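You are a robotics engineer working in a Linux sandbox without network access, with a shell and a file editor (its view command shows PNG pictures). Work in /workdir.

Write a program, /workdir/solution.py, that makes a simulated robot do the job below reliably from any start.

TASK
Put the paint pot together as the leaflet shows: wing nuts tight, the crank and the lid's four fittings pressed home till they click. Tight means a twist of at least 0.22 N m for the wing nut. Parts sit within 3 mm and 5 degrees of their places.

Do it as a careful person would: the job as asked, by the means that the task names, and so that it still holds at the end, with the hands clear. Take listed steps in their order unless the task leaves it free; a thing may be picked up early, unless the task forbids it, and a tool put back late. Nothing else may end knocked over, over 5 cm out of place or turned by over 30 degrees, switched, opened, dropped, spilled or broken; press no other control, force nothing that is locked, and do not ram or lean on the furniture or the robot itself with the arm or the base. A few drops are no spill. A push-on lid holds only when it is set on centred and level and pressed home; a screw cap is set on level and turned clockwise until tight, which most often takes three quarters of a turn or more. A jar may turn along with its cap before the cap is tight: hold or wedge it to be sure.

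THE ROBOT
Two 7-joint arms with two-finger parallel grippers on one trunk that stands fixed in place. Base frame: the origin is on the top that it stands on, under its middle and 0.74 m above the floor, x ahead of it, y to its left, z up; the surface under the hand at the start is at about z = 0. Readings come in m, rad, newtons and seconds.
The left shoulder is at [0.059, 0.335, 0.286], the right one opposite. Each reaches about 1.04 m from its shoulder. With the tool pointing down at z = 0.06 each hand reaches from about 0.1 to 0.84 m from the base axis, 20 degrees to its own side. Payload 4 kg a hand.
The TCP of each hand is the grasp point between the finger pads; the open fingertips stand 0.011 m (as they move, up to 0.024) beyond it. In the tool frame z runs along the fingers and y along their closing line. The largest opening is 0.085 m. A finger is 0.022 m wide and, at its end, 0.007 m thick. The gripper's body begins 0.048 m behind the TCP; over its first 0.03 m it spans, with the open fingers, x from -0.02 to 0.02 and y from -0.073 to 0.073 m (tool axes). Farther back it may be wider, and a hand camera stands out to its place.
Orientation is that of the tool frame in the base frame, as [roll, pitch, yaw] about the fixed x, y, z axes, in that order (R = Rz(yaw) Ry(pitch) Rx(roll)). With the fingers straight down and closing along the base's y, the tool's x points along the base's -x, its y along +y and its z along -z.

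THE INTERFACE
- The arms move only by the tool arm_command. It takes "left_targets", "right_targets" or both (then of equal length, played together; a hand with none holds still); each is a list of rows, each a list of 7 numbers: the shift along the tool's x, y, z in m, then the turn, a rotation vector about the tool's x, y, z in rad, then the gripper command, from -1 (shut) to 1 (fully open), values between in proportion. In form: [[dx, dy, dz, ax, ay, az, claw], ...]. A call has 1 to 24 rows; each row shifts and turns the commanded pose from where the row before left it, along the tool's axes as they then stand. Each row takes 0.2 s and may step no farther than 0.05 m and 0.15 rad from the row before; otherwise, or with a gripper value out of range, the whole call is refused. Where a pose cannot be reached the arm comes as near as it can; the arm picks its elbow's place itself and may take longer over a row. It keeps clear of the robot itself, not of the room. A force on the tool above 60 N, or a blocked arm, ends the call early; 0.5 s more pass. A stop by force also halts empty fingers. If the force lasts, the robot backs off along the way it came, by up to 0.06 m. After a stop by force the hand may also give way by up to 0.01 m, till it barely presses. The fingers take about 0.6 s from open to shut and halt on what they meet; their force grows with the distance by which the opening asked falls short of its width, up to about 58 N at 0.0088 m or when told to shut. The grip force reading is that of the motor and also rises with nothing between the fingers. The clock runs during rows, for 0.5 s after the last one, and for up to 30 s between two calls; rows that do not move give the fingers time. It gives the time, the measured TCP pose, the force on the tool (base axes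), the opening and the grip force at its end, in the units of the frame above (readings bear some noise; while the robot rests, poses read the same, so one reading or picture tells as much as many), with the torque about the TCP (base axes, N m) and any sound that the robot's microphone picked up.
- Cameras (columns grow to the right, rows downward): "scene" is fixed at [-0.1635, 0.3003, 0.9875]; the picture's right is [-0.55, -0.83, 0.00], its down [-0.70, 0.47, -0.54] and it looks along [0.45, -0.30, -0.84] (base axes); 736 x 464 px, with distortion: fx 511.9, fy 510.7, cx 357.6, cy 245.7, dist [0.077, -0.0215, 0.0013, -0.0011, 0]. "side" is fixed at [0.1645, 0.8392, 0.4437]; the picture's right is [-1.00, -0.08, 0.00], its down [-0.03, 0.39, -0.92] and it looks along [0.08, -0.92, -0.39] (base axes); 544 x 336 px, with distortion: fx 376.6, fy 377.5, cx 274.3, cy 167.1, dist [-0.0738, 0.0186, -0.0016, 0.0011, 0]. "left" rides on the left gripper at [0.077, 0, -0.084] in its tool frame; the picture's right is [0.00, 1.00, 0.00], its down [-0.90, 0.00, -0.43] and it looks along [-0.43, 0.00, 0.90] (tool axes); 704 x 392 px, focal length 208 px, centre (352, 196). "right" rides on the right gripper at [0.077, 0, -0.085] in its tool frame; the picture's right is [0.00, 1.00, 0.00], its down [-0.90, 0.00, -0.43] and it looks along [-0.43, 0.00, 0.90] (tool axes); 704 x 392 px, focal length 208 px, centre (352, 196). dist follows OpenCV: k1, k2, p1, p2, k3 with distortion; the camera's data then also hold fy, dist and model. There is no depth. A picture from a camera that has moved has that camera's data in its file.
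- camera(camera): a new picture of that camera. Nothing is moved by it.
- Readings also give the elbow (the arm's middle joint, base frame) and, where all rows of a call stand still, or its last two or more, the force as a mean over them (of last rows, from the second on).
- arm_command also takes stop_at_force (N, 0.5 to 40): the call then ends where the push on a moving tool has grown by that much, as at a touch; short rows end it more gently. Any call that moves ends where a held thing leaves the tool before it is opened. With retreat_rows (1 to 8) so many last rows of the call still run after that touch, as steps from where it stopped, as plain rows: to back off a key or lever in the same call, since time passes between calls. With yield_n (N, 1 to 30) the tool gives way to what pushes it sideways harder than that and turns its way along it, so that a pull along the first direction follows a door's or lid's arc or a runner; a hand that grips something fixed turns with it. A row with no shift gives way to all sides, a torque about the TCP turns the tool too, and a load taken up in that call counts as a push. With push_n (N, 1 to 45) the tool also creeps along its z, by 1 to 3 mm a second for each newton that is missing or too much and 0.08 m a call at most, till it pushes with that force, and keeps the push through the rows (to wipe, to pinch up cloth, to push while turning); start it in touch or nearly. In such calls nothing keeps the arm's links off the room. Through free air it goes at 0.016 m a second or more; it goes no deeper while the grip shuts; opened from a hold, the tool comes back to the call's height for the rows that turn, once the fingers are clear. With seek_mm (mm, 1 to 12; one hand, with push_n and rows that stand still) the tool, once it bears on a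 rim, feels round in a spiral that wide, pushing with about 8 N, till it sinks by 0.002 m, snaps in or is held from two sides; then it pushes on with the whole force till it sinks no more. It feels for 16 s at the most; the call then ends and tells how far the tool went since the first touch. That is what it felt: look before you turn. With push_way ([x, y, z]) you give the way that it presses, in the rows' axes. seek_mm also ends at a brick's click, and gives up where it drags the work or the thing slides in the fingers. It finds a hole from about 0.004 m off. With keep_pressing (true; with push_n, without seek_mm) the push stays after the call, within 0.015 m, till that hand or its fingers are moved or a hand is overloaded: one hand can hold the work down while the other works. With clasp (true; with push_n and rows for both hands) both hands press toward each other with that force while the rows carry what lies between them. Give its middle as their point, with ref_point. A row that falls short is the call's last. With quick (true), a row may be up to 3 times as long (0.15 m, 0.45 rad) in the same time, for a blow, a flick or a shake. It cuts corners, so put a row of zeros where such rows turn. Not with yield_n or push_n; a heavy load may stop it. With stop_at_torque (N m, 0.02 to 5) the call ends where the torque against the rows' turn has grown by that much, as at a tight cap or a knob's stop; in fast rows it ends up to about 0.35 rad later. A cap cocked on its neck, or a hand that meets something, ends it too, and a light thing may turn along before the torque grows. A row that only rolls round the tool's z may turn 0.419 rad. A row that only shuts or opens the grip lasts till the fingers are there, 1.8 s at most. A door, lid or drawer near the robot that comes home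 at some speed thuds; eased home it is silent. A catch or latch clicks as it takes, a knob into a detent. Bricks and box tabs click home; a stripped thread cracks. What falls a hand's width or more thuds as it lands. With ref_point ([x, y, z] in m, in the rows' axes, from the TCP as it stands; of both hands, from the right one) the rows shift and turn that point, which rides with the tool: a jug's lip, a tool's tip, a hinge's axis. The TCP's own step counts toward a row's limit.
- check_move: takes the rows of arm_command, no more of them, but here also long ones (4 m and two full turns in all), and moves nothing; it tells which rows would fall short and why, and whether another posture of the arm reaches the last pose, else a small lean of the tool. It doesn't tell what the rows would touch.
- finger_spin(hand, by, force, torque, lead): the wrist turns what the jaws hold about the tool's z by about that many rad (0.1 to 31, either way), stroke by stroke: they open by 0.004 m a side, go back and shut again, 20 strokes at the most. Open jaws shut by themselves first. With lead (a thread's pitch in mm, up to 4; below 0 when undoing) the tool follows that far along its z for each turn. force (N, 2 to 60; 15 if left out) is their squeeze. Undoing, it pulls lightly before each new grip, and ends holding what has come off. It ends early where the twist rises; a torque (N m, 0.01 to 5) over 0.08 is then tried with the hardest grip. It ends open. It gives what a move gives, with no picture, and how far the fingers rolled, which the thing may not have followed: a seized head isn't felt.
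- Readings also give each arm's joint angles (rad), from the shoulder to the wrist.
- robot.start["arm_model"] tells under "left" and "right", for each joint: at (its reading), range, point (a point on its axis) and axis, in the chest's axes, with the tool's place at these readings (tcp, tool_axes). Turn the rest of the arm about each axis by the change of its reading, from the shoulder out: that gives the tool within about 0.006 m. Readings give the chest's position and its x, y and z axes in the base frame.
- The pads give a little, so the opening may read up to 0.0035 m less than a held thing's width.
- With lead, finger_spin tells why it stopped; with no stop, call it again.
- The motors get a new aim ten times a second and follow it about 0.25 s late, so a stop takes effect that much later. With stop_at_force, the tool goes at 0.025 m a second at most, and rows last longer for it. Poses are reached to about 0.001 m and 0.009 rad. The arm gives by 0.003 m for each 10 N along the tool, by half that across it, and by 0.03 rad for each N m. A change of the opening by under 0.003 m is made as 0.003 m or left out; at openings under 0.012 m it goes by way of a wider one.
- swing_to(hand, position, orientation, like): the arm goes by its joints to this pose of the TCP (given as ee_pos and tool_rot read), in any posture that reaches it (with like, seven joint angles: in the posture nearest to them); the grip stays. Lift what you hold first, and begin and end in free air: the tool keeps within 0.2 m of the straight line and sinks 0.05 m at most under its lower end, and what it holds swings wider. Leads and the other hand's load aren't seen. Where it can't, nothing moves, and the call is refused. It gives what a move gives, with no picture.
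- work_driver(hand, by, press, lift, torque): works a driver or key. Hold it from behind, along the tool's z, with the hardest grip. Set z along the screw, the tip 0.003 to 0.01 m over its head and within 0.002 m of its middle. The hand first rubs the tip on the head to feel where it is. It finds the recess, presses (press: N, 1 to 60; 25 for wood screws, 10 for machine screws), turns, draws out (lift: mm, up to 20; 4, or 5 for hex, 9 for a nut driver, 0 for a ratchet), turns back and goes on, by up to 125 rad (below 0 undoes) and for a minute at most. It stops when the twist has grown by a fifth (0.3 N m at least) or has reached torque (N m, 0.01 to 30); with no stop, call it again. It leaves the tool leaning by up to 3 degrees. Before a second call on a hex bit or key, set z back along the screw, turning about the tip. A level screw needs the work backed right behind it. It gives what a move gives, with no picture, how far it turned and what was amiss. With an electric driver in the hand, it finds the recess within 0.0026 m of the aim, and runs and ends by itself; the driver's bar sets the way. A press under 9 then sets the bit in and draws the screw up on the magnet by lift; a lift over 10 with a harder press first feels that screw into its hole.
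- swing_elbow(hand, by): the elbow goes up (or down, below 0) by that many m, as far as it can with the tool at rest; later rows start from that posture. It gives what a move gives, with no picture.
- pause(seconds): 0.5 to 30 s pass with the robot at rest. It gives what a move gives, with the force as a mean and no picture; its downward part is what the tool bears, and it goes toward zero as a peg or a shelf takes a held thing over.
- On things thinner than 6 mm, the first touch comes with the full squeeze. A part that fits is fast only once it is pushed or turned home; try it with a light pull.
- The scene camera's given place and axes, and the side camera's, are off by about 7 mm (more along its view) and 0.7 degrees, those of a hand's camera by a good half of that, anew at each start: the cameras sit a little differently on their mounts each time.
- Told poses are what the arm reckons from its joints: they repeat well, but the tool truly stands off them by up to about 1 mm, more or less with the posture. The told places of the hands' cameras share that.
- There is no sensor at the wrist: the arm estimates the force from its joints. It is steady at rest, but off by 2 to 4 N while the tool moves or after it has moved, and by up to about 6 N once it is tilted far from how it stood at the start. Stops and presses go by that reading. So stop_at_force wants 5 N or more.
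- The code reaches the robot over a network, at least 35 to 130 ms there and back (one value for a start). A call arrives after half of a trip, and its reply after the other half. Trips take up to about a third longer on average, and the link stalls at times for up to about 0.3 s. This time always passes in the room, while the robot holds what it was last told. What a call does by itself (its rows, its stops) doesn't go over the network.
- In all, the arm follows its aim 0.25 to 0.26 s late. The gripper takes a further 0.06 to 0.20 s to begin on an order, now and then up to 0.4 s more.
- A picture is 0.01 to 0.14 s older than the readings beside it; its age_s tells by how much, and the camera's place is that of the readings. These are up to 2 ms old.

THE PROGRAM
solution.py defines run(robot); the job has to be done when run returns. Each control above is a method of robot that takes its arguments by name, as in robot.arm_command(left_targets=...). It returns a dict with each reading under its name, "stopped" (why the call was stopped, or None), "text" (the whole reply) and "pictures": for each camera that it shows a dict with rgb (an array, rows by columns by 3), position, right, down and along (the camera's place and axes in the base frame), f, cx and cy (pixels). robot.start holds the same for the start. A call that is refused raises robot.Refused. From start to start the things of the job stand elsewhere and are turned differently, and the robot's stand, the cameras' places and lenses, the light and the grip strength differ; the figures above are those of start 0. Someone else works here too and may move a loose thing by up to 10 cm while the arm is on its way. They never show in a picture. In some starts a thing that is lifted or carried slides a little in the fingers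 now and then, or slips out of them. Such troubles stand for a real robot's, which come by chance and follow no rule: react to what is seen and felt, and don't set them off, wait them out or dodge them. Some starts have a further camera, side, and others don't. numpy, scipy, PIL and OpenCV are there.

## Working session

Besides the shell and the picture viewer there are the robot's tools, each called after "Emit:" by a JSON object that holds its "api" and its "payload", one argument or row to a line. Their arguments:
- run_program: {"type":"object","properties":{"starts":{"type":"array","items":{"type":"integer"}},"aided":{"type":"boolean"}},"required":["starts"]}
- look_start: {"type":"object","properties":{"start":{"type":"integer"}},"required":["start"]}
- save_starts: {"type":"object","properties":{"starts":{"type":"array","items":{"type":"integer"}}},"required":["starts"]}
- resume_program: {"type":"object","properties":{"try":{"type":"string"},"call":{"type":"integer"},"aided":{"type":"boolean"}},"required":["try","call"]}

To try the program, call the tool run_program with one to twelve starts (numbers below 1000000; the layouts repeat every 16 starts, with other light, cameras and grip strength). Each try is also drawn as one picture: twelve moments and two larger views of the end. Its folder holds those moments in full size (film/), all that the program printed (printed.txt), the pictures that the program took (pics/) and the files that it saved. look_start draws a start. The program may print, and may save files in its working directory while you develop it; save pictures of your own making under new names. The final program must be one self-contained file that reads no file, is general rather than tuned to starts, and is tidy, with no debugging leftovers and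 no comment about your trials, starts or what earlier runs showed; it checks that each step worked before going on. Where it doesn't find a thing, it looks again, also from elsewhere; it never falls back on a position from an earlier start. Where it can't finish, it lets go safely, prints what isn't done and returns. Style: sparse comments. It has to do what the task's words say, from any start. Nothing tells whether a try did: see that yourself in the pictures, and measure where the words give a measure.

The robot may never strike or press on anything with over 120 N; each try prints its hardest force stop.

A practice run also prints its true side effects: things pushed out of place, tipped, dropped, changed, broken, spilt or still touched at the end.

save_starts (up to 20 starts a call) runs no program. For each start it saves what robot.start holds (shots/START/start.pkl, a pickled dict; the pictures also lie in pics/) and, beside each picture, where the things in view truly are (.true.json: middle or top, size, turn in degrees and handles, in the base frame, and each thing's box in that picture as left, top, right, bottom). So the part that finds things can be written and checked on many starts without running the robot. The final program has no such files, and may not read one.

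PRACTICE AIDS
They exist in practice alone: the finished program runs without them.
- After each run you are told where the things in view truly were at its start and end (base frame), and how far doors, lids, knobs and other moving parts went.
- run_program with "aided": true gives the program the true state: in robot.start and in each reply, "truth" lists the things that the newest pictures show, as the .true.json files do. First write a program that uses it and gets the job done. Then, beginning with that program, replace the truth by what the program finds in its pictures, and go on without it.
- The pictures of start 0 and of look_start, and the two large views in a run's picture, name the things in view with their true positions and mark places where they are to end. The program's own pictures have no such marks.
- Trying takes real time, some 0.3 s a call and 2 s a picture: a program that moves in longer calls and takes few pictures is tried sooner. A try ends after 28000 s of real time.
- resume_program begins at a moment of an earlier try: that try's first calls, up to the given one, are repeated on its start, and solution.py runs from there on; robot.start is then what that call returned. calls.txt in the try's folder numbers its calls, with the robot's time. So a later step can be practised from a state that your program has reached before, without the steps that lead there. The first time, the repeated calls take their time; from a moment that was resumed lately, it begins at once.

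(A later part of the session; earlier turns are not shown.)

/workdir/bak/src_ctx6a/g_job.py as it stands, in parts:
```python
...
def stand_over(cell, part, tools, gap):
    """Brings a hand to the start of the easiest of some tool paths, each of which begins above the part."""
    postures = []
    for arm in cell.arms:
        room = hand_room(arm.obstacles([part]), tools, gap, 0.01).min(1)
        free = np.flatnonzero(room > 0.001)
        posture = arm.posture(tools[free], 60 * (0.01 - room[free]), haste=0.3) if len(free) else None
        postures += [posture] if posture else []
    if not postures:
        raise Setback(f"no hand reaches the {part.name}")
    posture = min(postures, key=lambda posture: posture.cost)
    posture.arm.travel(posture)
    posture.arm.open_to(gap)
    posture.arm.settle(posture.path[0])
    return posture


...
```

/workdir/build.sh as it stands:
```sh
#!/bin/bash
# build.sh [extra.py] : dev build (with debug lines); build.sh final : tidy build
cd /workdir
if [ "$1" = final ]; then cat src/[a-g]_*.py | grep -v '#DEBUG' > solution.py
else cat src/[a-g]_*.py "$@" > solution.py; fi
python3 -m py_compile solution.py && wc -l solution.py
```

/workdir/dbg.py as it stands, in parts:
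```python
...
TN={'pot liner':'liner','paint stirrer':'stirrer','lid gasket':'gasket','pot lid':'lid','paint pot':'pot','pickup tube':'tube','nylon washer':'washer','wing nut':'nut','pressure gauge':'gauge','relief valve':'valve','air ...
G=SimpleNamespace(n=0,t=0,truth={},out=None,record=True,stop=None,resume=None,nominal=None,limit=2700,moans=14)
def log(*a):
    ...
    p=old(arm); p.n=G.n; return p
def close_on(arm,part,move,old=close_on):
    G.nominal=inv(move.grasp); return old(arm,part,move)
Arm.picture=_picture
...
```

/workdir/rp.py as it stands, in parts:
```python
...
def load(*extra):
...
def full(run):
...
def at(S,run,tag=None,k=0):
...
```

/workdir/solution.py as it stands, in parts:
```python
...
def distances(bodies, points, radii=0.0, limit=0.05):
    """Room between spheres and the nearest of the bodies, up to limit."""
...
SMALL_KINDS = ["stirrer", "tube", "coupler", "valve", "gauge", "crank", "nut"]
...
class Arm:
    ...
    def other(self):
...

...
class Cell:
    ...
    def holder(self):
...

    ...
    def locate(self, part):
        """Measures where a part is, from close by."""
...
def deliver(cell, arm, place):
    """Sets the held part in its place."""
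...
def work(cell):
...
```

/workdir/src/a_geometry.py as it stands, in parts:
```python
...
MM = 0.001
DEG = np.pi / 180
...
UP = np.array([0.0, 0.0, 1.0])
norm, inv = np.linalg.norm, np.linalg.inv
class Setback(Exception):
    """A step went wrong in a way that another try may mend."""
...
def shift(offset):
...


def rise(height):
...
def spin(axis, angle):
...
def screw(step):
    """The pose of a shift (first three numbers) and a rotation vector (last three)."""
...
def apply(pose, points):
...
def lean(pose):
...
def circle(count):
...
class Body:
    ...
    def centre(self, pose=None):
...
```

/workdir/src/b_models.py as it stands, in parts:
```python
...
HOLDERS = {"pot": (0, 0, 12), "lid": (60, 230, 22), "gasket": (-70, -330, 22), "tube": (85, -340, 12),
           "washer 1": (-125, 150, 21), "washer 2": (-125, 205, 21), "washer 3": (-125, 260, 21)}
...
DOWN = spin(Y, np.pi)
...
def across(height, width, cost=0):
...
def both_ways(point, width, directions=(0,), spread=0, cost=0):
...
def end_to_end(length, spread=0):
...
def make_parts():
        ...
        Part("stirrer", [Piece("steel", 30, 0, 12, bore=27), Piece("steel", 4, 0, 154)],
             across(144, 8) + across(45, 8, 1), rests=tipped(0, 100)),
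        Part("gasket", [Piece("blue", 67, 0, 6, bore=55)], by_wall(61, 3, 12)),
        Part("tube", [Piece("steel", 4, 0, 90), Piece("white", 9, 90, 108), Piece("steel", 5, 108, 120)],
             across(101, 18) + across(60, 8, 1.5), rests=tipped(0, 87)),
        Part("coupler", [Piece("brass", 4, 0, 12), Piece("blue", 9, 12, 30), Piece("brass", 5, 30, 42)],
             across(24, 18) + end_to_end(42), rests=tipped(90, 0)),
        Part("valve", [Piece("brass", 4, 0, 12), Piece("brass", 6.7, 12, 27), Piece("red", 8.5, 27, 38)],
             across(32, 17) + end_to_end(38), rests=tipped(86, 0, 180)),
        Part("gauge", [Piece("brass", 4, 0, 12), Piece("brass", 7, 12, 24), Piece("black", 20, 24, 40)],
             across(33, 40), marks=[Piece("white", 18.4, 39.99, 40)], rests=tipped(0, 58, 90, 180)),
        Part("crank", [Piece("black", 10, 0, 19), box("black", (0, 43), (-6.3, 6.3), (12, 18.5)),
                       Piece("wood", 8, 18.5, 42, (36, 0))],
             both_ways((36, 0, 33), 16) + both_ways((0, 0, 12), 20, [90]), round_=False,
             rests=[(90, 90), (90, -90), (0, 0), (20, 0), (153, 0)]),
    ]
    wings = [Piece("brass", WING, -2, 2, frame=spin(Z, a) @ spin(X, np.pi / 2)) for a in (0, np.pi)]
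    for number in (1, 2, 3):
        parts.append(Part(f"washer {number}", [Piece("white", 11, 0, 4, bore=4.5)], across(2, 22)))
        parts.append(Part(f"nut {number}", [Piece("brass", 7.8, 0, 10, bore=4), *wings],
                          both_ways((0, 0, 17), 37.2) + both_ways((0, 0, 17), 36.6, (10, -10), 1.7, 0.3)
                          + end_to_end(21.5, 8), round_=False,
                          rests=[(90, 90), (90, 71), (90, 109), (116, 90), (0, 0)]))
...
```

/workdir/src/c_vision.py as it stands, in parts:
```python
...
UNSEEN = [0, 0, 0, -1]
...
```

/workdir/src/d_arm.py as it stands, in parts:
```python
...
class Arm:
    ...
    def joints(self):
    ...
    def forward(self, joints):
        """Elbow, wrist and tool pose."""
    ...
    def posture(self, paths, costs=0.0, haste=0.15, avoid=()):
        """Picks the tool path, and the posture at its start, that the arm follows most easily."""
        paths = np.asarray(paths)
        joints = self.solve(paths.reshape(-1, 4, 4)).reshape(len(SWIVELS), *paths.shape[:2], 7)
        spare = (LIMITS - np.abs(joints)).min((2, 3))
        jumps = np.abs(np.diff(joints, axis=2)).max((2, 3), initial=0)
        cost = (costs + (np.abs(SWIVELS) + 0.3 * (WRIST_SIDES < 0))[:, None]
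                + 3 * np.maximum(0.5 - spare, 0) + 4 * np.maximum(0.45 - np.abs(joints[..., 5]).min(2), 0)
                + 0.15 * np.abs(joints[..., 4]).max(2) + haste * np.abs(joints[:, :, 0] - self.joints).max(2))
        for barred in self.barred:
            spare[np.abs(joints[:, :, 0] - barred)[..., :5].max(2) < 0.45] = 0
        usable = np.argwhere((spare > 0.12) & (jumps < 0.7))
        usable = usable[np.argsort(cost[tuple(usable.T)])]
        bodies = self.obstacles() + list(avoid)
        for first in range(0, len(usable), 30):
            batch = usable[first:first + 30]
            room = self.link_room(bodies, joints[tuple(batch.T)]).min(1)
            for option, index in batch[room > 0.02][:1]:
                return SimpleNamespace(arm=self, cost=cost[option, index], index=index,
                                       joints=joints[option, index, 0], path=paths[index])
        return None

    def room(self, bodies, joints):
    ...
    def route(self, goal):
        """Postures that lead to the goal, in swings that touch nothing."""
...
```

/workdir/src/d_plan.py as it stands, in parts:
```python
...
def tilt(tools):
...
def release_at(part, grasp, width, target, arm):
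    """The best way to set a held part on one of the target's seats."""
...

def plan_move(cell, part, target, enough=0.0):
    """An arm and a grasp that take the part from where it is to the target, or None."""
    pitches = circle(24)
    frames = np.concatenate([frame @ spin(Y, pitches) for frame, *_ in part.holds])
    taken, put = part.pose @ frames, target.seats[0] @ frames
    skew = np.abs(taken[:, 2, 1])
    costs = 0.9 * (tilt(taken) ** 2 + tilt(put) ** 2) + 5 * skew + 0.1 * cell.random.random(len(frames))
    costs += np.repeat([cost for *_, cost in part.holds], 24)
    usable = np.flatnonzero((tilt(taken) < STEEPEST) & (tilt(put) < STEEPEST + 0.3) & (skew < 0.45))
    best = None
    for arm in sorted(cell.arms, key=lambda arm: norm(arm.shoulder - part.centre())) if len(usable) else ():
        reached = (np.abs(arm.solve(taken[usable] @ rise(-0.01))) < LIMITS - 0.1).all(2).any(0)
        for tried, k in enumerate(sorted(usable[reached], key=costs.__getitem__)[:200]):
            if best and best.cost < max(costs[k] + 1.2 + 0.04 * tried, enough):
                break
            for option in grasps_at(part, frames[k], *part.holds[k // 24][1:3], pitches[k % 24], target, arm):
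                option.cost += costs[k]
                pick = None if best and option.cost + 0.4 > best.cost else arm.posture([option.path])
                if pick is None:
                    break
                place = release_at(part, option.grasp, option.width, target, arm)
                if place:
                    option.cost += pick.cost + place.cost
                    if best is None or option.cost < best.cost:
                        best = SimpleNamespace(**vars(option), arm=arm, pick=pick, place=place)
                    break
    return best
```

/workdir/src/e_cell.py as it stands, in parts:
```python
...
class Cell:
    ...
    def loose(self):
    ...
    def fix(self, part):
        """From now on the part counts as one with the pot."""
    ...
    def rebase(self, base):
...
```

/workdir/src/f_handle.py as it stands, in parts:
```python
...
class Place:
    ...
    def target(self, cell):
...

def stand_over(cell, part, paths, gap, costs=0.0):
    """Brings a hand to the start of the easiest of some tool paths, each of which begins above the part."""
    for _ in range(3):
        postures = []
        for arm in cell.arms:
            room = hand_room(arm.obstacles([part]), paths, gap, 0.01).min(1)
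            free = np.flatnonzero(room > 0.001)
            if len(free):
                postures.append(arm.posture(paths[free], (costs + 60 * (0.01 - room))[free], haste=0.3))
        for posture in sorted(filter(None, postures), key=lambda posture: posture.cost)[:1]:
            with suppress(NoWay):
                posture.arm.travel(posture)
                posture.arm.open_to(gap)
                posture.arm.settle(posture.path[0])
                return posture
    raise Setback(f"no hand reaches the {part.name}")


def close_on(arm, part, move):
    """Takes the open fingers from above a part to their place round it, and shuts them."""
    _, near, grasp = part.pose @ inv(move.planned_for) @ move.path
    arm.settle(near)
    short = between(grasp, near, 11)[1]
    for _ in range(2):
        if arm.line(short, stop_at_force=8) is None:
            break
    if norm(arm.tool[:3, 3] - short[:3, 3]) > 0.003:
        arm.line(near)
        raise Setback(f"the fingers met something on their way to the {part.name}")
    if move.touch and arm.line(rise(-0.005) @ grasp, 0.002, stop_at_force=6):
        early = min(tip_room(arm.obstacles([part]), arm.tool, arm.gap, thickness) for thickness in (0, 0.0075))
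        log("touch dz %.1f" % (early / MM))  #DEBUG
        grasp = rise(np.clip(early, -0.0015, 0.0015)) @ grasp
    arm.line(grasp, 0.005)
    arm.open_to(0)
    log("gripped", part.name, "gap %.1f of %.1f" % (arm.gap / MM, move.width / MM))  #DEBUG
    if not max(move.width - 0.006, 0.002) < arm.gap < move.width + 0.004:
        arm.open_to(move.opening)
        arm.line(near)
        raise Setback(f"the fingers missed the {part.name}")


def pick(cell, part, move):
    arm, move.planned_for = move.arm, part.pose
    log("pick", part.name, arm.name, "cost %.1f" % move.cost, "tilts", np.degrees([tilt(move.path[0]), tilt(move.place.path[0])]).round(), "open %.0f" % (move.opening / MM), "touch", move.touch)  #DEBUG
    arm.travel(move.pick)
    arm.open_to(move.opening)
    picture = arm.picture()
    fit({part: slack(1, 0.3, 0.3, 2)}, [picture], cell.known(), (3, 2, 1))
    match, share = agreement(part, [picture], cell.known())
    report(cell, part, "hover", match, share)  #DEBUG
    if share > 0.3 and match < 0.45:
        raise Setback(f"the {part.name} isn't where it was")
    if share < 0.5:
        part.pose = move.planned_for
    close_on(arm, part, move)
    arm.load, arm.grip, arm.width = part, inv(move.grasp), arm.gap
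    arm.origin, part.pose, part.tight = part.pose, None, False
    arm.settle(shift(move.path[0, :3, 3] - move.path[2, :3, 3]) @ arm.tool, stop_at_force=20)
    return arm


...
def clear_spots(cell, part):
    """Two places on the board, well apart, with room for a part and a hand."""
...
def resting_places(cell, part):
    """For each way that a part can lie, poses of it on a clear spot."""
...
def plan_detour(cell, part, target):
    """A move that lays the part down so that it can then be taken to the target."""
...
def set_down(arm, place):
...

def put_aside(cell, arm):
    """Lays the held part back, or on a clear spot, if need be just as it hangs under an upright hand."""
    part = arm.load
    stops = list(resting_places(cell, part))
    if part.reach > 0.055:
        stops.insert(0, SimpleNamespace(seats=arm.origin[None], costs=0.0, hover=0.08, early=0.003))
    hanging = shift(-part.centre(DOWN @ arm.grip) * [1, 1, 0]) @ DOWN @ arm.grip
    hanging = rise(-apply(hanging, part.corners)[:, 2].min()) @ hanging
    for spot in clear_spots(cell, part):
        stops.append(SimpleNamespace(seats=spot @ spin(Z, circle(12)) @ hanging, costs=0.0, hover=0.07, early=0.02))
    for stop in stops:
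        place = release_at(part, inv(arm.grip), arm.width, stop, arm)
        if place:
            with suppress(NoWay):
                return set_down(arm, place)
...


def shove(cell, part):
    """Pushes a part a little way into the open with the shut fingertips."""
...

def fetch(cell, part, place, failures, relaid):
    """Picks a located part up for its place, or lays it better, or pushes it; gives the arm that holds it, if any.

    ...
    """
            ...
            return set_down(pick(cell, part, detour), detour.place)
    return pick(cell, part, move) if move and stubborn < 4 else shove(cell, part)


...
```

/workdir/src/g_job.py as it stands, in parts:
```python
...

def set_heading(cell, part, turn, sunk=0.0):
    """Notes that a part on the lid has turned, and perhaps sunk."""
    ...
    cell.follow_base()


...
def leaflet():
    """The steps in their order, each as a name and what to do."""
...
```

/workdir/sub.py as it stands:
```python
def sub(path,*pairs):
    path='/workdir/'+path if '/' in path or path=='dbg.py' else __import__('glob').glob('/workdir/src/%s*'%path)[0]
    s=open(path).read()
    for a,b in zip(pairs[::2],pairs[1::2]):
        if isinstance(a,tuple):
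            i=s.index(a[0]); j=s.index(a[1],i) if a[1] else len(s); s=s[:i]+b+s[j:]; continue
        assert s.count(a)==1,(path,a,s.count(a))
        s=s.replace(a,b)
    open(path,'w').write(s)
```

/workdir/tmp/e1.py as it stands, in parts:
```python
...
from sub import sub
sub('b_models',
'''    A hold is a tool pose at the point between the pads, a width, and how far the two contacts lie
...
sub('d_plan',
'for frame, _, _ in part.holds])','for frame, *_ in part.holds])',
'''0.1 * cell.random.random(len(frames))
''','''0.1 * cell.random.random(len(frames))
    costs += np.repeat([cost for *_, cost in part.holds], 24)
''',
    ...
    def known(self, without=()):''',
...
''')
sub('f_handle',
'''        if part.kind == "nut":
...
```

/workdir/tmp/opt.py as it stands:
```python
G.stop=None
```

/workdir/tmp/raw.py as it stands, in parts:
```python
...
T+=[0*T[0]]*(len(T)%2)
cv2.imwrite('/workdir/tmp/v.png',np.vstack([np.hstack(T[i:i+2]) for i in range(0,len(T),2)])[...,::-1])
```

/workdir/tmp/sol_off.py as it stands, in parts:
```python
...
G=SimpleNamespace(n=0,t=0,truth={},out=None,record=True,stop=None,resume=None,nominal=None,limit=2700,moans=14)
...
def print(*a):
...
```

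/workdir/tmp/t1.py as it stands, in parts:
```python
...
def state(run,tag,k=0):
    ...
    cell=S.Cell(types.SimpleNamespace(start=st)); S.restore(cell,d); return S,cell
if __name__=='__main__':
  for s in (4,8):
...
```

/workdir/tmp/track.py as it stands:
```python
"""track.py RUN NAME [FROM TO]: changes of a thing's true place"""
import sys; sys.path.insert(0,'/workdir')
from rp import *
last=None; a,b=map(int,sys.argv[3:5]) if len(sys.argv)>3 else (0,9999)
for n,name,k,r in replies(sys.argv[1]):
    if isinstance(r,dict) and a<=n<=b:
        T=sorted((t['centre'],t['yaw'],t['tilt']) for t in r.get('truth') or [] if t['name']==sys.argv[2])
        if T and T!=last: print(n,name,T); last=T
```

```bash
cd /workdir; cat > tmp/plan_all.py <<'E'
from t1 import *
import time,io
def snap(part):
    free=part.pose; tip=min((lean(r)-lean(free) for r in part.rests),key=abs); axis=np.cross(UP,free[:3,2])
    pose=shift(part.centre())@screw(np.r_[0,0,0,axis*tip/(norm(axis)+1e-9)])@shift(-part.centre())@free
    fl=(0,0.012,HOLDERS.get(part.name,(0,0,0))[2]*MM)
    part.pose=rise(min(np.array(fl)-apply(pose,part.corners)[:,2].min(),key=abs))@pose
names=sys.argv[2].split(',')
for s in map(int,sys.argv[1].split(',')):
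    run=f'028_start{s}' if s>3 else f'026_start{s}'
    S,cell=state(run,'liner 0'); globals().update({k:v for k,v in vars(S).items() if k[0]!='_' and k not in('cell','print','run')}); S.G.out=io.StringIO()
    st=dict(cell.state)
    for a in cell.arms:
        st[a.name+'_joint angles']=a.home*a.signs; T=a.forward(a.home)[2]; st[a.name+'_ee_pos']=T[:3,3]; st[a.name+'_tool_rot']=Rotation.from_matrix(T[:3,:3]).as_euler('xyz'); st[a.name+'_finger_gap']=0.03
    cell.state=st; out=[]
    for p in cell.loose():
        if p.pose is not None: snap(p)
    for name,step in leaflet():
        if not hasattr(step,'keywords'): continue
        place=step.keywords['place']; part=cell.parts[name]
        if part.kind in names and part.pose is not None:
            t=time.time(); m=plan_move(cell,part,place.target(cell),2.5); txt='%s(%.0f) '%(name,np.degrees(lean(part.pose)))
            txt+='-' if m is None else '%.1f%s'%(m.cost,'' if m.arm.route(m.pick.joints) else 'NOWAY')
            if m is None or m.cost>6 or 'NOWAY' in txt:
                d=plan_detour(cell,part,place.target(cell)); txt+=' D-' if d is None else ' D%.1f/%.1f%s to %.0f'%(d.cost-d.onward,d.onward,'' if d.arm.route(d.pick.joints) else 'NOWAY',np.degrees(lean(d.place.seat)))
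            out.append(txt+(' %.0fs'%(time.time()-t) if time.time()-t>8 else ''))
        elif part.pose is None: out.append(name+' UNSEEN')
        part.pose=cell.base.pose@place.local@spin(Z,(place.turn or 0)*DEG); cell.fix(part)
        if name=='lid': cell.rebase(part)
    print(s,' | '.join(out),flush=True)
E
cd tmp; export OMP_NUM_THREADS=1; (python3 plan_all.py 0,1,2,3,4,5,6,7 stirrer,coupler,valve,gauge,crank,nut > a.txt 2>&1 &  python3 plan_all.py 8,9,10,11,12,13,14,15 stirrer,coupler,valve,gauge,crank,nut > b.txt 2>&1; wait); cat a.txt b.txt
```

```text
0 stirrer(0) 1.8 | nut 1(90) 6.2 D2.7/5.7 to 90 | nut 2(90) 4.0 | nut 3(90) 6.3 D3.3/5.5 to 90 | coupler(90) 4.6 | valve(86) 3.5 | gauge(0) 2.5 | crank(90) 4.8
1 stirrer(0) 1.9 | nut 1(90) 4.9 | nut 2(90) - D2.3/5.8 to 90 | nut 3(90) 4.0 | coupler(90) 3.7 | valve(86) - D- 8s | gauge(0) 2.0 | crank(90) 4.7
2 stirrer(0) 2.0 | nut 1(90) 5.0 | nut 2(90) 6.7 D3.1/5.3 to 116 | nut 3(90) 4.4 | coupler(90) - D2.8/3.2 to 90 16s | valve(86) 3.3 | gauge(0) 2.3 | crank(90) 3.8
3 stirrer(0) 1.9 | nut 1(90) - D7.3/5.2 to 116 9s | nut 2(116) - D4.2/5.1 to 116 | nut 3(90) 3.8 | coupler(90) 3.8 | valve(86) 3.4 | gauge(0) 2.5 | crank(90) - D-
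4 stirrer(0) 1.5 | nut 1(90) 4.9 | nut 2(90) - D5.2/5.5 to 90 | nut 3(90) - D2.5/5.4 to 90 | coupler(90) 3.5 | valve(86) 4.3 | gauge(0) 2.5 | crank(90) - D3.0/3.4 to 90
5 stirrer(0) 2.3 | nut 1(90) 4.9 | nut 2(90) 6.5 D2.8/5.6 to 90 | nut 3(90) - D3.9/5.9 to 90 9s | tube UNSEEN | coupler(90) 4.3 | valve(86) 2.9 | gauge(0) 1.6 | crank(90) 3.8
6 stirrer(0) 1.7 | nut 1(90) 6.8 D6.7/6.0 to 90 | nut 2(90) 4.6 | nut 3(90) - D2.9/5.4 to 90 | coupler(90) 4.2 | valve(86) - D2.6/3.0 to 86 | gauge(0) 2.0 | crank(90) 4.0
7 liner UNSEEN | stirrer(0) 1.2 | nut 1(90) 4.4 | nut 2(90) 5.0 | nut 3(90) 3.7 | coupler(90) 4.4 | valve(86) 2.8 | gauge(0) 0.8 | crank(90) 5.3
8 stirrer(0) 2.3 | nut 1(90) 7.1 D2.4/5.8 to 90 | nut 2(90) - D2.6/5.8 to 90 | nut 3(90) 4.3 | coupler(90) 4.2 | valve(86) 3.6 | gauge(0) 0.8 | crank(90) 4.1
9 stirrer(100) 4.0NOWAY D4.0/1.9NOWAY to 0 10s | nut 1(90) 3.7 | nut 2(90) - D- | nut 3(90) - D2.5/5.5 to 90 | coupler(90) 5.7 | valve(86) 4.8 | gauge(0) 1.1 | crank(90) - D2.4/3.4 to 90
10 stirrer(0) 2.1 | nut 1(90) 5.0 | nut 2(90) - D- | nut 3(90) - D2.4/5.5 to 90 | coupler(90) 3.4 | valve(86) - D1.3/3.6 to 86 | gauge(0) 1.1 | crank(90) 3.7
11 stirrer(0) 2.5 | nut 1(90) 3.9 | nut 2(90) - D2.4/5.5 to 90 | nut 3(90) 5.3 | coupler(90) - D2.4/3.3 to 90 12s | valve(86) 4.1 | gauge(0) 2.3 | crank(90) 4.0
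12 stirrer(0) 2.2 | nut 1(90) - D4.5/5.8 to 116 10s | nut 2(90) - D4.5/5.7 to 90 10s | nut 3(90) - D2.9/5.8 to 90 | coupler(90) 4.1 | valve(86) 3.4 | gauge(0) 1.1 | crank(90) - D-
13 stirrer(0) 0.9 | nut 1(90) - D2.9/5.8 to 90 | nut 2(90) 3.6 | nut 3(90) 6.9 D2.3/5.5 to 90 | coupler(90) 3.3 | valve(86) 2.8 | gauge(0) 2.3 | crank(90) 6.5NOWAY D2.5/3.5 to 90 8s
14 stirrer(0) 1.6 | nut 1(90) 6.7 D- 13s | nut 2(90) 5.7 | nut 3(90) - D5.5/6.4 to 116 12s | coupler(90) - D7.4/3.4 to 90 30s | valve(86) - D3.0/2.8 to 86 | gauge(58) 2.3 | crank(90) 4.6
15 stirrer(0) 1.9 | nut 1(90) - D2.5/5.7 to 90 | nut 2(90) - D- | nut 3(90) 5.7 | coupler(90) 3.6 | valve(86) 3.2 | gauge(180) - D3.3/3.7 to 90 | crank(90) 4.9
```

```bash
cd /workdir; cat > tmp/setup.py <<'E'
from t1 import *
import time,io
def ready(s,name):
    run=f'028_start{s}' if s>3 else f'026_start{s}'
    S,cell=state(run,'liner 0'); S.G.out=io.StringIO(); globals().update({k:v for k,v in vars(S).items() if k[0]!='_' and k not in('cell','print','run')})
    st=dict(cell.state)
    for a in cell.arms:
        st[a.name+'_joint angles']=a.home*a.signs; T=a.forward(a.home)[2]; st[a.name+'_ee_pos']=T[:3,3]; st[a.name+'_tool_rot']=Rotation.from_matrix(T[:3,:3]).as_euler('xyz'); st[a.name+'_finger_gap']=0.03
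    cell.state=st
    for part in cell.loose():
        if part.pose is None: continue
        free=part.pose; tip=min((lean(r)-lean(free) for r in part.rests),key=abs); axis=np.cross(UP,free[:3,2])
        pose=shift(part.centre())@screw(np.r_[0,0,0,axis*tip/(norm(axis)+1e-9)])@shift(-part.centre())@free
        part.pose=rise(min(np.array((0,0.012,HOLDERS.get(part.name,(0,0,0))[2]*MM))-apply(pose,part.corners)[:,2].min(),key=abs))@pose
    for n,step in leaflet():
        if not hasattr(step,'keywords'): continue
        place=step.keywords['place']; part=cell.parts[n]
        if n==name: return S,cell,part,place
        part.pose=cell.base.pose@place.local@spin(Z,(place.turn or 0)*DEG); cell.fix(part)
        if n=='lid': cell.rebase(part)
def top(S,cell,part,label,half=0.12,size=340):
    c=part.centre(); im=np.full((size,size,3),255,np.uint8); k=size/2/half
    P=[(S.apply(b.pose,p.corners),b) for b in cell.known() for p in b.pieces]
    for pts,b in sorted(P,key=lambda x:x[0][:,2].max()):
        if np.ptp(pts,axis=0).max()>1.5: continue
        xy=np.c_[size/2-(pts[:,1]-c[1])*k,size/2-(pts[:,0]-c[0])*k].astype(np.int32); z=pts[:,2].max()
        cv2.polylines(im,[cv2.convexHull(xy)],True,(0,0,255) if b is part else (0,160,0) if z<0.015 else (0,0,0) if z<0.07 else (255,0,0),1)
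    cv2.putText(im,'%s %s'%(label,c.round(3)),(3,14),0,0.45,(0,0,0),1); cv2.rectangle(im,(0,0),(size-1,size-1),(128,128,128)); return im
def sheet(T,cols=4):
    T=T+[0*T[0]]*(-len(T)%cols); cv2.imwrite('/workdir/tmp/v.png',np.vstack([np.hstack(T[i:i+cols]) for i in range(0,len(T),cols)]))
if __name__=='__main__':
    T=[]
    for a in sys.argv[1:]:
        s,name=a.split(':'); S,cell,part,place=ready(int(s),name); T.append(top(S,cell,part,a))
    sheet(T)
E
cd tmp; python3 setup.py 1:valve 3:crank '9:nut 2' '10:nut 2' 12:crank '15:nut 2' 9:stirrer 13:crank
```

```text
(no output)
```

View /workdir/tmp/v.png

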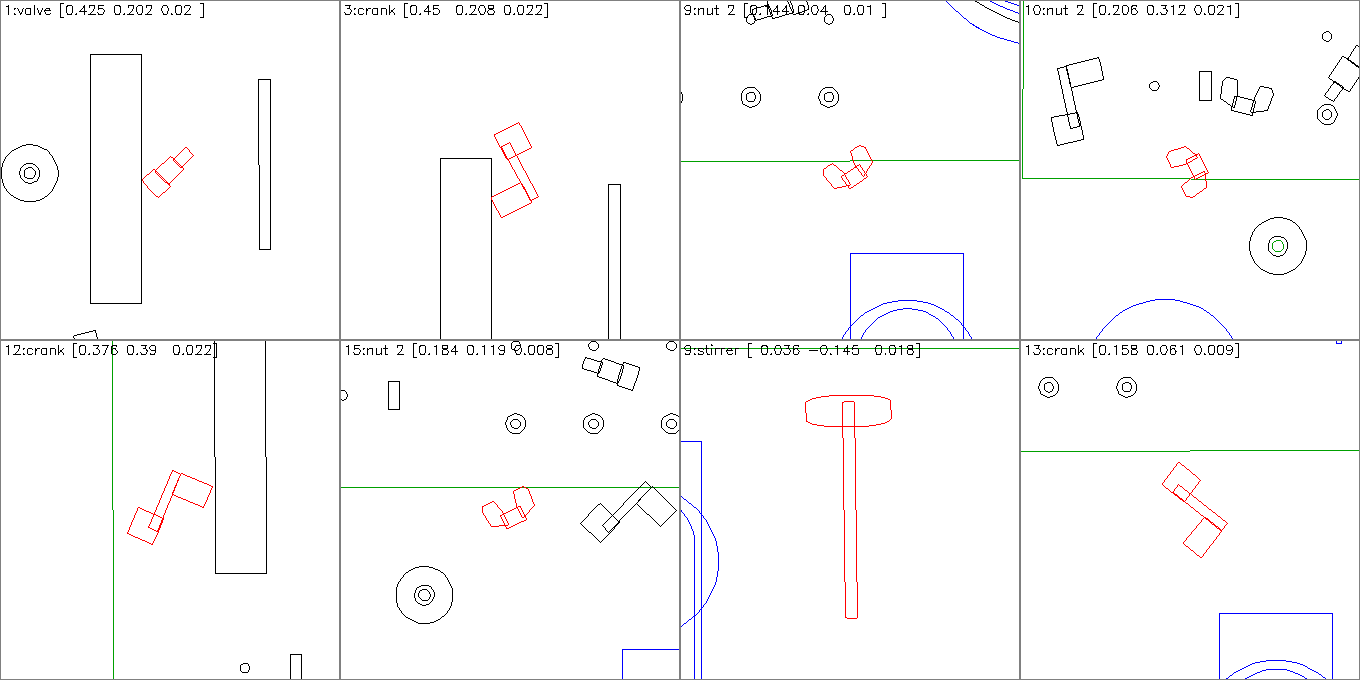

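```bash
cd /workdir; cat > tmp/e2.py <<'E'
import sys; sys.path.insert(0,'/workdir')
from sub import sub
sub('b_models','across(32, 17) + end_to_end(38)','across(32, 17) + across(15, 13.4, 1.5) + end_to_end(38)',
'''both_ways((0, 0, 12), 20, [90]), round_=False,
             rests=''','''both_ways((0, 0, 12), 20, [90]) + end_to_end(19), round_=False,
             rests=''')
sub('d_arm','''                + 0.15 * np.abs(joints[..., 4]).max(2) + haste''','''                + 6 * np.maximum(np.abs(joints[..., 0]).max(2) - 1.8, 0)
                + 0.15 * np.abs(joints[..., 4]).max(2) + haste''')
sub('d_plan','def plan_move(cell, part, target, enough=0.0):','def plan_move(cell, part, target, enough=0.0, holds=None):',
'''    pitches = circle(24)
''','''    pitches, holds = circle(24), holds or part.holds
''','for frame, *_ in part.holds])','for frame, *_ in holds])','for *_, cost in part.holds]','for *_, cost in holds]','*part.holds[k // 24]','*holds[k // 24]')
sub('f_handle',
('def put_aside(','def fetch('),'''def as_it_is(cell, part, pose):
    """Poses of a part on the clear spots, tipped as in the given pose."""
    pose = shift(-part.centre(pose) * [1, 1, 0]) @ pose
    pose = rise(-apply(pose, part.corners)[:, 2].min()) @ pose
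    return [SimpleNamespace(seats=spot @ spin(Z, circle(12)) @ pose, costs=0.0, hover=0.07, early=0.02)
            for spot in clear_spots(cell, part)]


def put_aside(cell, arm):
    """Lays the held part back, or on a clear spot, if need be just as it hangs under an upright hand."""
    part = arm.load
    stops = [*resting_places(cell, part), *as_it_is(cell, part, DOWN @ arm.grip)]
    if part.reach > 0.055:
        stops.insert(0, SimpleNamespace(seats=arm.origin[None], costs=0.0, hover=0.08, early=0.003))
    for stop in stops:
        place = release_at(part, inv(arm.grip), arm.width, stop, arm)
        if place:
            with suppress(NoWay):
                return set_down(arm, place)
    raise Setback(f"no place to lay the {part.name} down")


def rough_holds(part):
    """Level pinches across the middle of a part, however it lies."""
    holds = []
    for angle in circle(24):
        frame = shift(part.centre()) @ spin(Z, angle) @ DOWN
        skin = apply(inv(frame) @ part.pose, part.skin)
        span = skin[np.abs(skin[:, 0]) < 0.019, 1]
        if len(span) and np.ptp(span) < 0.062:
            holds.append((inv(part.pose) @ frame @ shift([0, (span.min() + span.max()) / 2, 0]), np.ptp(span), 0, 0))
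    return holds


def bring_out(cell, part):
    """Pinches a part wherever the fingers fit, and lays it in the open."""
    holds = rough_holds(part)
    for stop in as_it_is(cell, part, part.pose) if holds else ():
        move = plan_move(cell, part, stop, holds=holds)
        if move:
            return set_down(pick(cell, part, move, leeway=0.03), move.place)
    raise Setback(f"no grasp reaches the {part.name}")


''',
'or pushes it; gives','or brings it out; gives','else shove(cell, part)','else bring_out(cell, part)',
'def close_on(arm, part, move):','def close_on(arm, part, move, leeway):',
'max(move.width - 0.006, 0.002) < arm.gap','max(move.width - leeway, 0.002) < arm.gap',
'def pick(cell, part, move):','def pick(cell, part, move, leeway=0.004):','close_on(arm, part, move)\n','close_on(arm, part, move, leeway)\n')
sub('dbg.py','def close_on(arm,part,move,old=close_on):','def close_on(arm,part,move,leeway,old=close_on):','old(arm,part,move)','old(arm,part,move,leeway)')
# stand_over goes back to the job
s=open('/workdir/src/f_handle.py').read(); i=s.index('def stand_over'); j=s.index('def close_on'); f=s[i:j]
open('/workdir/src/f_handle.py','w').write(s[:i]+s[j:])
f=f.replace(', gap, costs=0.0)',', gap)').replace('(costs + 60 * (0.01 - room))[free]','60 * (0.01 - room[free])')
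sub('g_job','def set_heading(',f+'def set_heading(')
E
python3 tmp/e2.py; cat > tmp/t6.py <<'E'
from setup import *
for a in sys.argv[1:]:
    s,name=a.split(':'); S,cell,part,place=ready(int(s),name); t=time.time()
    f=lambda m: '-' if m is None else '%.1f w%.0f t%.0f %s%s'%(m.cost,m.width*1000,np.degrees(S.tilt(m.path[0])),m.arm.name[0],'' if m.arm.route(m.pick.joints) else ' NOWAY')
    m=S.plan_move(cell,part,place.target(cell),2.5); d=S.plan_detour(cell,part,place.target(cell))
    r=[f(S.plan_move(cell,part,stop,holds=S.rough_holds(part))) for stop in S.as_it_is(cell,part,part.pose)]
    print(a,'|',f(m),'|',f(d),'|',r,'%.0fs'%(time.time()-t),S.clear_spots(cell,part)[:,:2,3].round(2).tolist(),cell.bench.pose[:2,3].round(2),flush=True)
E
cd tmp; export OMP_NUM_THREADS=1; (python3 t6.py 1:valve 3:crank '9:nut 2' '10:nut 2' '14:nut 1' >a.txt 2>&1 & python3 t6.py 12:crank '15:nut 2' 9:stirrer 13:crank 14:coupler > b.txt 2>&1; wait); cat a.txt b.txt
```

```text
1:valve | - | 6.4 w13 t4 r | ['1.3 w35 t0 l', '1.4 w29 t0 r'] 12s [[0.45, 0.07], [0.45, -0.37]] [ 0.37 -0.15]
3:crank | - | - | ['1.0 w54 t0 r', '1.3 w53 t0 r'] 10s [[0.42, 0.07], [0.42, -0.37]] [ 0.32 -0.15]
9:nut 2 | - | - | ['2.4 w35 t15 r', '3.5 w35 t15 l'] 5s [[0.42, 0.13], [0.26, -0.31]] [ 0.32 -0.09]
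10:nut 2 | - | - | ['1.9 w36 t15 r', '2.4 w36 t15 r'] 8s [[0.45, 0.18], [0.29, -0.26]] [ 0.37 -0.04]
14:nut 1 | 6.7 w37 t31 l | - | ['2.9 w38 t30 r', '3.0 w30 t15 l'] 21s [[0.42, 0.12], [0.26, -0.32]] [ 0.32 -0.1 ]
12:crank | - | 6.2 w19 t1 l | ['2.0 w54 t15 l', '2.2 w59 t15 l'] 7s [[0.43, 0.2], [0.47, -0.26]] [ 0.37 -0.04]
15:nut 2 | - | - | ['1.8 w37 t0 r', '2.7 w37 t15 r'] 8s [[0.45, 0.08], [0.29, -0.36]] [ 0.37 -0.14]
9:stirrer | 7.3 w8 t55 l NOWAY | 8.0 w8 t25 l | ['2.0 w22 t15 l', '1.8 w8 t15 l'] 15s [[0.28, -0.31], [0.24, 0.15]] [ 0.32 -0.09]
13:crank | 9.8 w16 t60 r NOWAY | 6.0 w16 t15 l | ['1.1 w46 t0 r', '1.1 w34 t0 r'] 12s [[0.45, 0.18], [0.45, -0.26]] [ 0.37 -0.04]
14:coupler | - | 10.8 w42 t58 l NOWAY | ['-', '-'] 48s [[0.42, 0.14], [0.42, -0.32]] [ 0.32 -0.1 ]
```

```bash
cd /workdir/tmp; python3 setup.py 14:coupler '14:nut 3' '3:nut 1' 14:valve; python3 track.py 028_start14 'air coupler' | head -3; python3 - <<'E'
import cv2
a=cv2.imread('/workdir/tmp/v.png'); b=cv2.imread('/workdir/shots/14/pics/000_scene.png')
import numpy as np
b=cv2.copyMakeBorder(b,0,0,0,a.shape[1]-b.shape[1],0); cv2.imwrite('/workdir/tmp/v.png',np.vstack([a,b]))
E
```

```text
0 start [([0.413, 0.325, 0.021], -114.0, 90)]
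284 arm_command [([0.414, 0.325, 0.021], -114.0, 90)]
```

View /workdir/tmp/v.png

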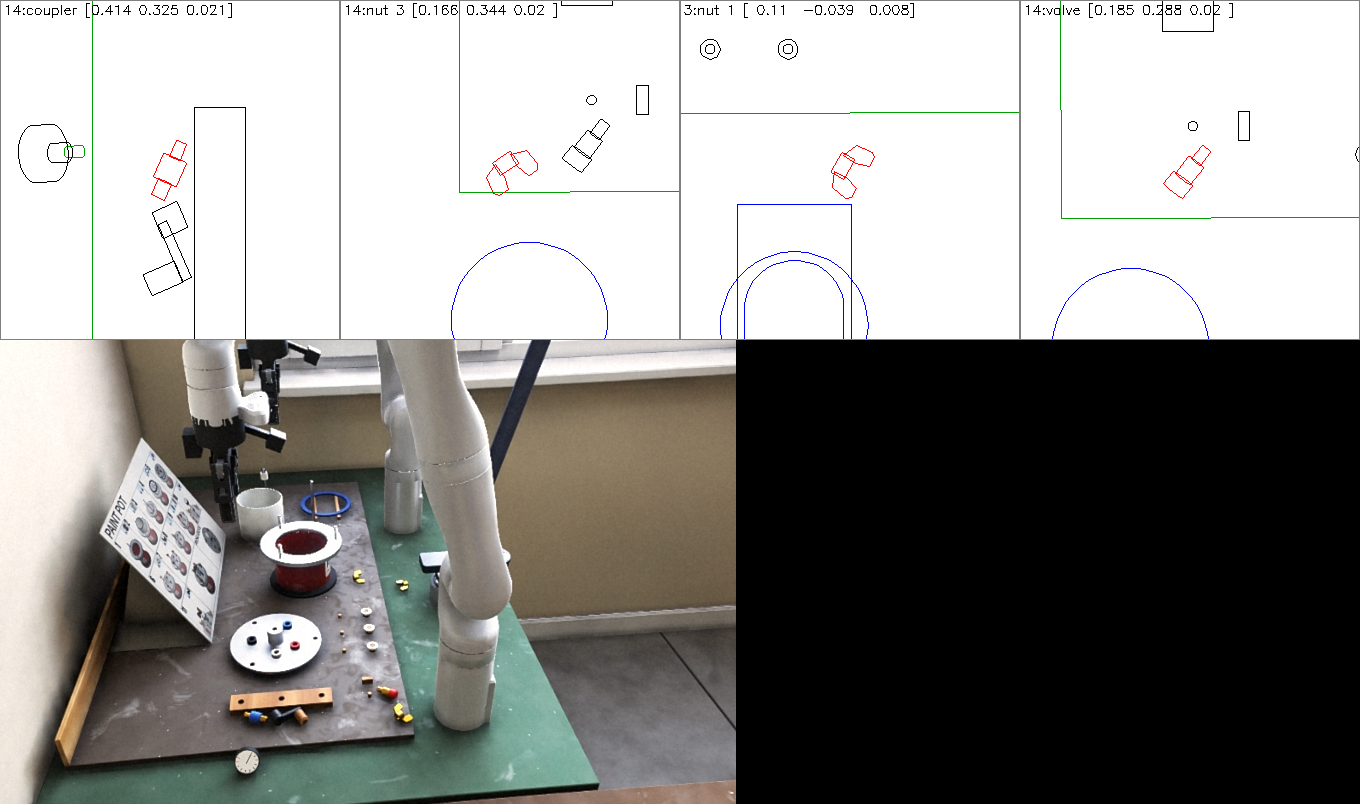

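```bash
cd /workdir; cat > tmp/e3.py <<'E'
import sys; sys.path.insert(0,'/workdir')
from sub import sub
sub('f_handle',('def bring_out(','def fetch('),'''def bring_out(cell, part):
    """Pinches a part wherever the fingers fit and lays it in the open, or else a part that is in its way."""
    near = [other for other in cell.loose() if other.pose is not None and other.kind in SMALL_KINDS
            and distances([other], apply(part.pose, part.skin)).min() < 0.035]
    for thing in sorted(near, key=lambda other: norm(other.centre() - part.centre())):
        if thing is not part:
            cell.locate(thing)
        holds = rough_holds(thing)
        for stop in as_it_is(cell, thing, thing.pose) if holds else ():
            move = plan_move(cell, thing, stop, holds=holds)
            if move:
                return set_down(pick(cell, thing, move, leeway=0.03), move.place)
    raise Setback(f"no grasp reaches the {part.name}")


''',
'''            if cell.holder:
                deliver(cell, cell.holder, place)
''','''            if cell.holder and cell.holder.load is not part:
                put_aside(cell, cell.holder)
            elif cell.holder:
                deliver(cell, cell.holder, place)
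''',
'''    arm.origin, part.pose, part.tight = part.pose, None, False
''','''    arm.origin, part.pose, part.tight = part.pose, None, False
    arm.troubles = 2 * (move.place.seat[2, 3] < 0.06 and part.kind in SMALL_KINDS[1:]) * 0
''')
sub('f_handle','''    arm.troubles = 2 * (move.place.seat[2, 3] < 0.06 and part.kind in SMALL_KINDS[1:]) * 0
''','')
E
python3 tmp/e3.py; ./build.sh dbg.py tmp/opt.py; python3 -m pyflakes solution.py 2>/dev/null | head; sed -i 's/limit=2700,moans=14/limit=3600,moans=20/' dbg.py; ./build.sh dbg.py tmp/opt.py; python3 -c "
from rp import *
S=load(); cell=at(S,'028_start8','nut 1 0')
try: S.work(cell)
except End as e: print(e)
" | tail -5 | cut -c1-200
```

```text
2176 solution.py
2176 solution.py
 345   599    4 confirm nut 1 [0.176 0.138 0.008] 0.87 [[0.86, 0.8], [0.87, 0.79]] err [ 0.1  0.6 -0.2] tilt 90/90
 345   599    4 holds nut 1 aside 261.1 high -126.9 lean 89.8
 345   599    6 detour [7.3 7.7 7.1 6.9 7.9 7.7 7.2 7.2 5.8 6.9 6.5 6.6]
 345   599    6 pick nut 1 right cost 6.7 tilts [18. 75.] open 53 touch True
diverged at 347: swing_to ['hand', 'position', 'orientation', 'like'] vs recorded arm_command ['right_targets']
```

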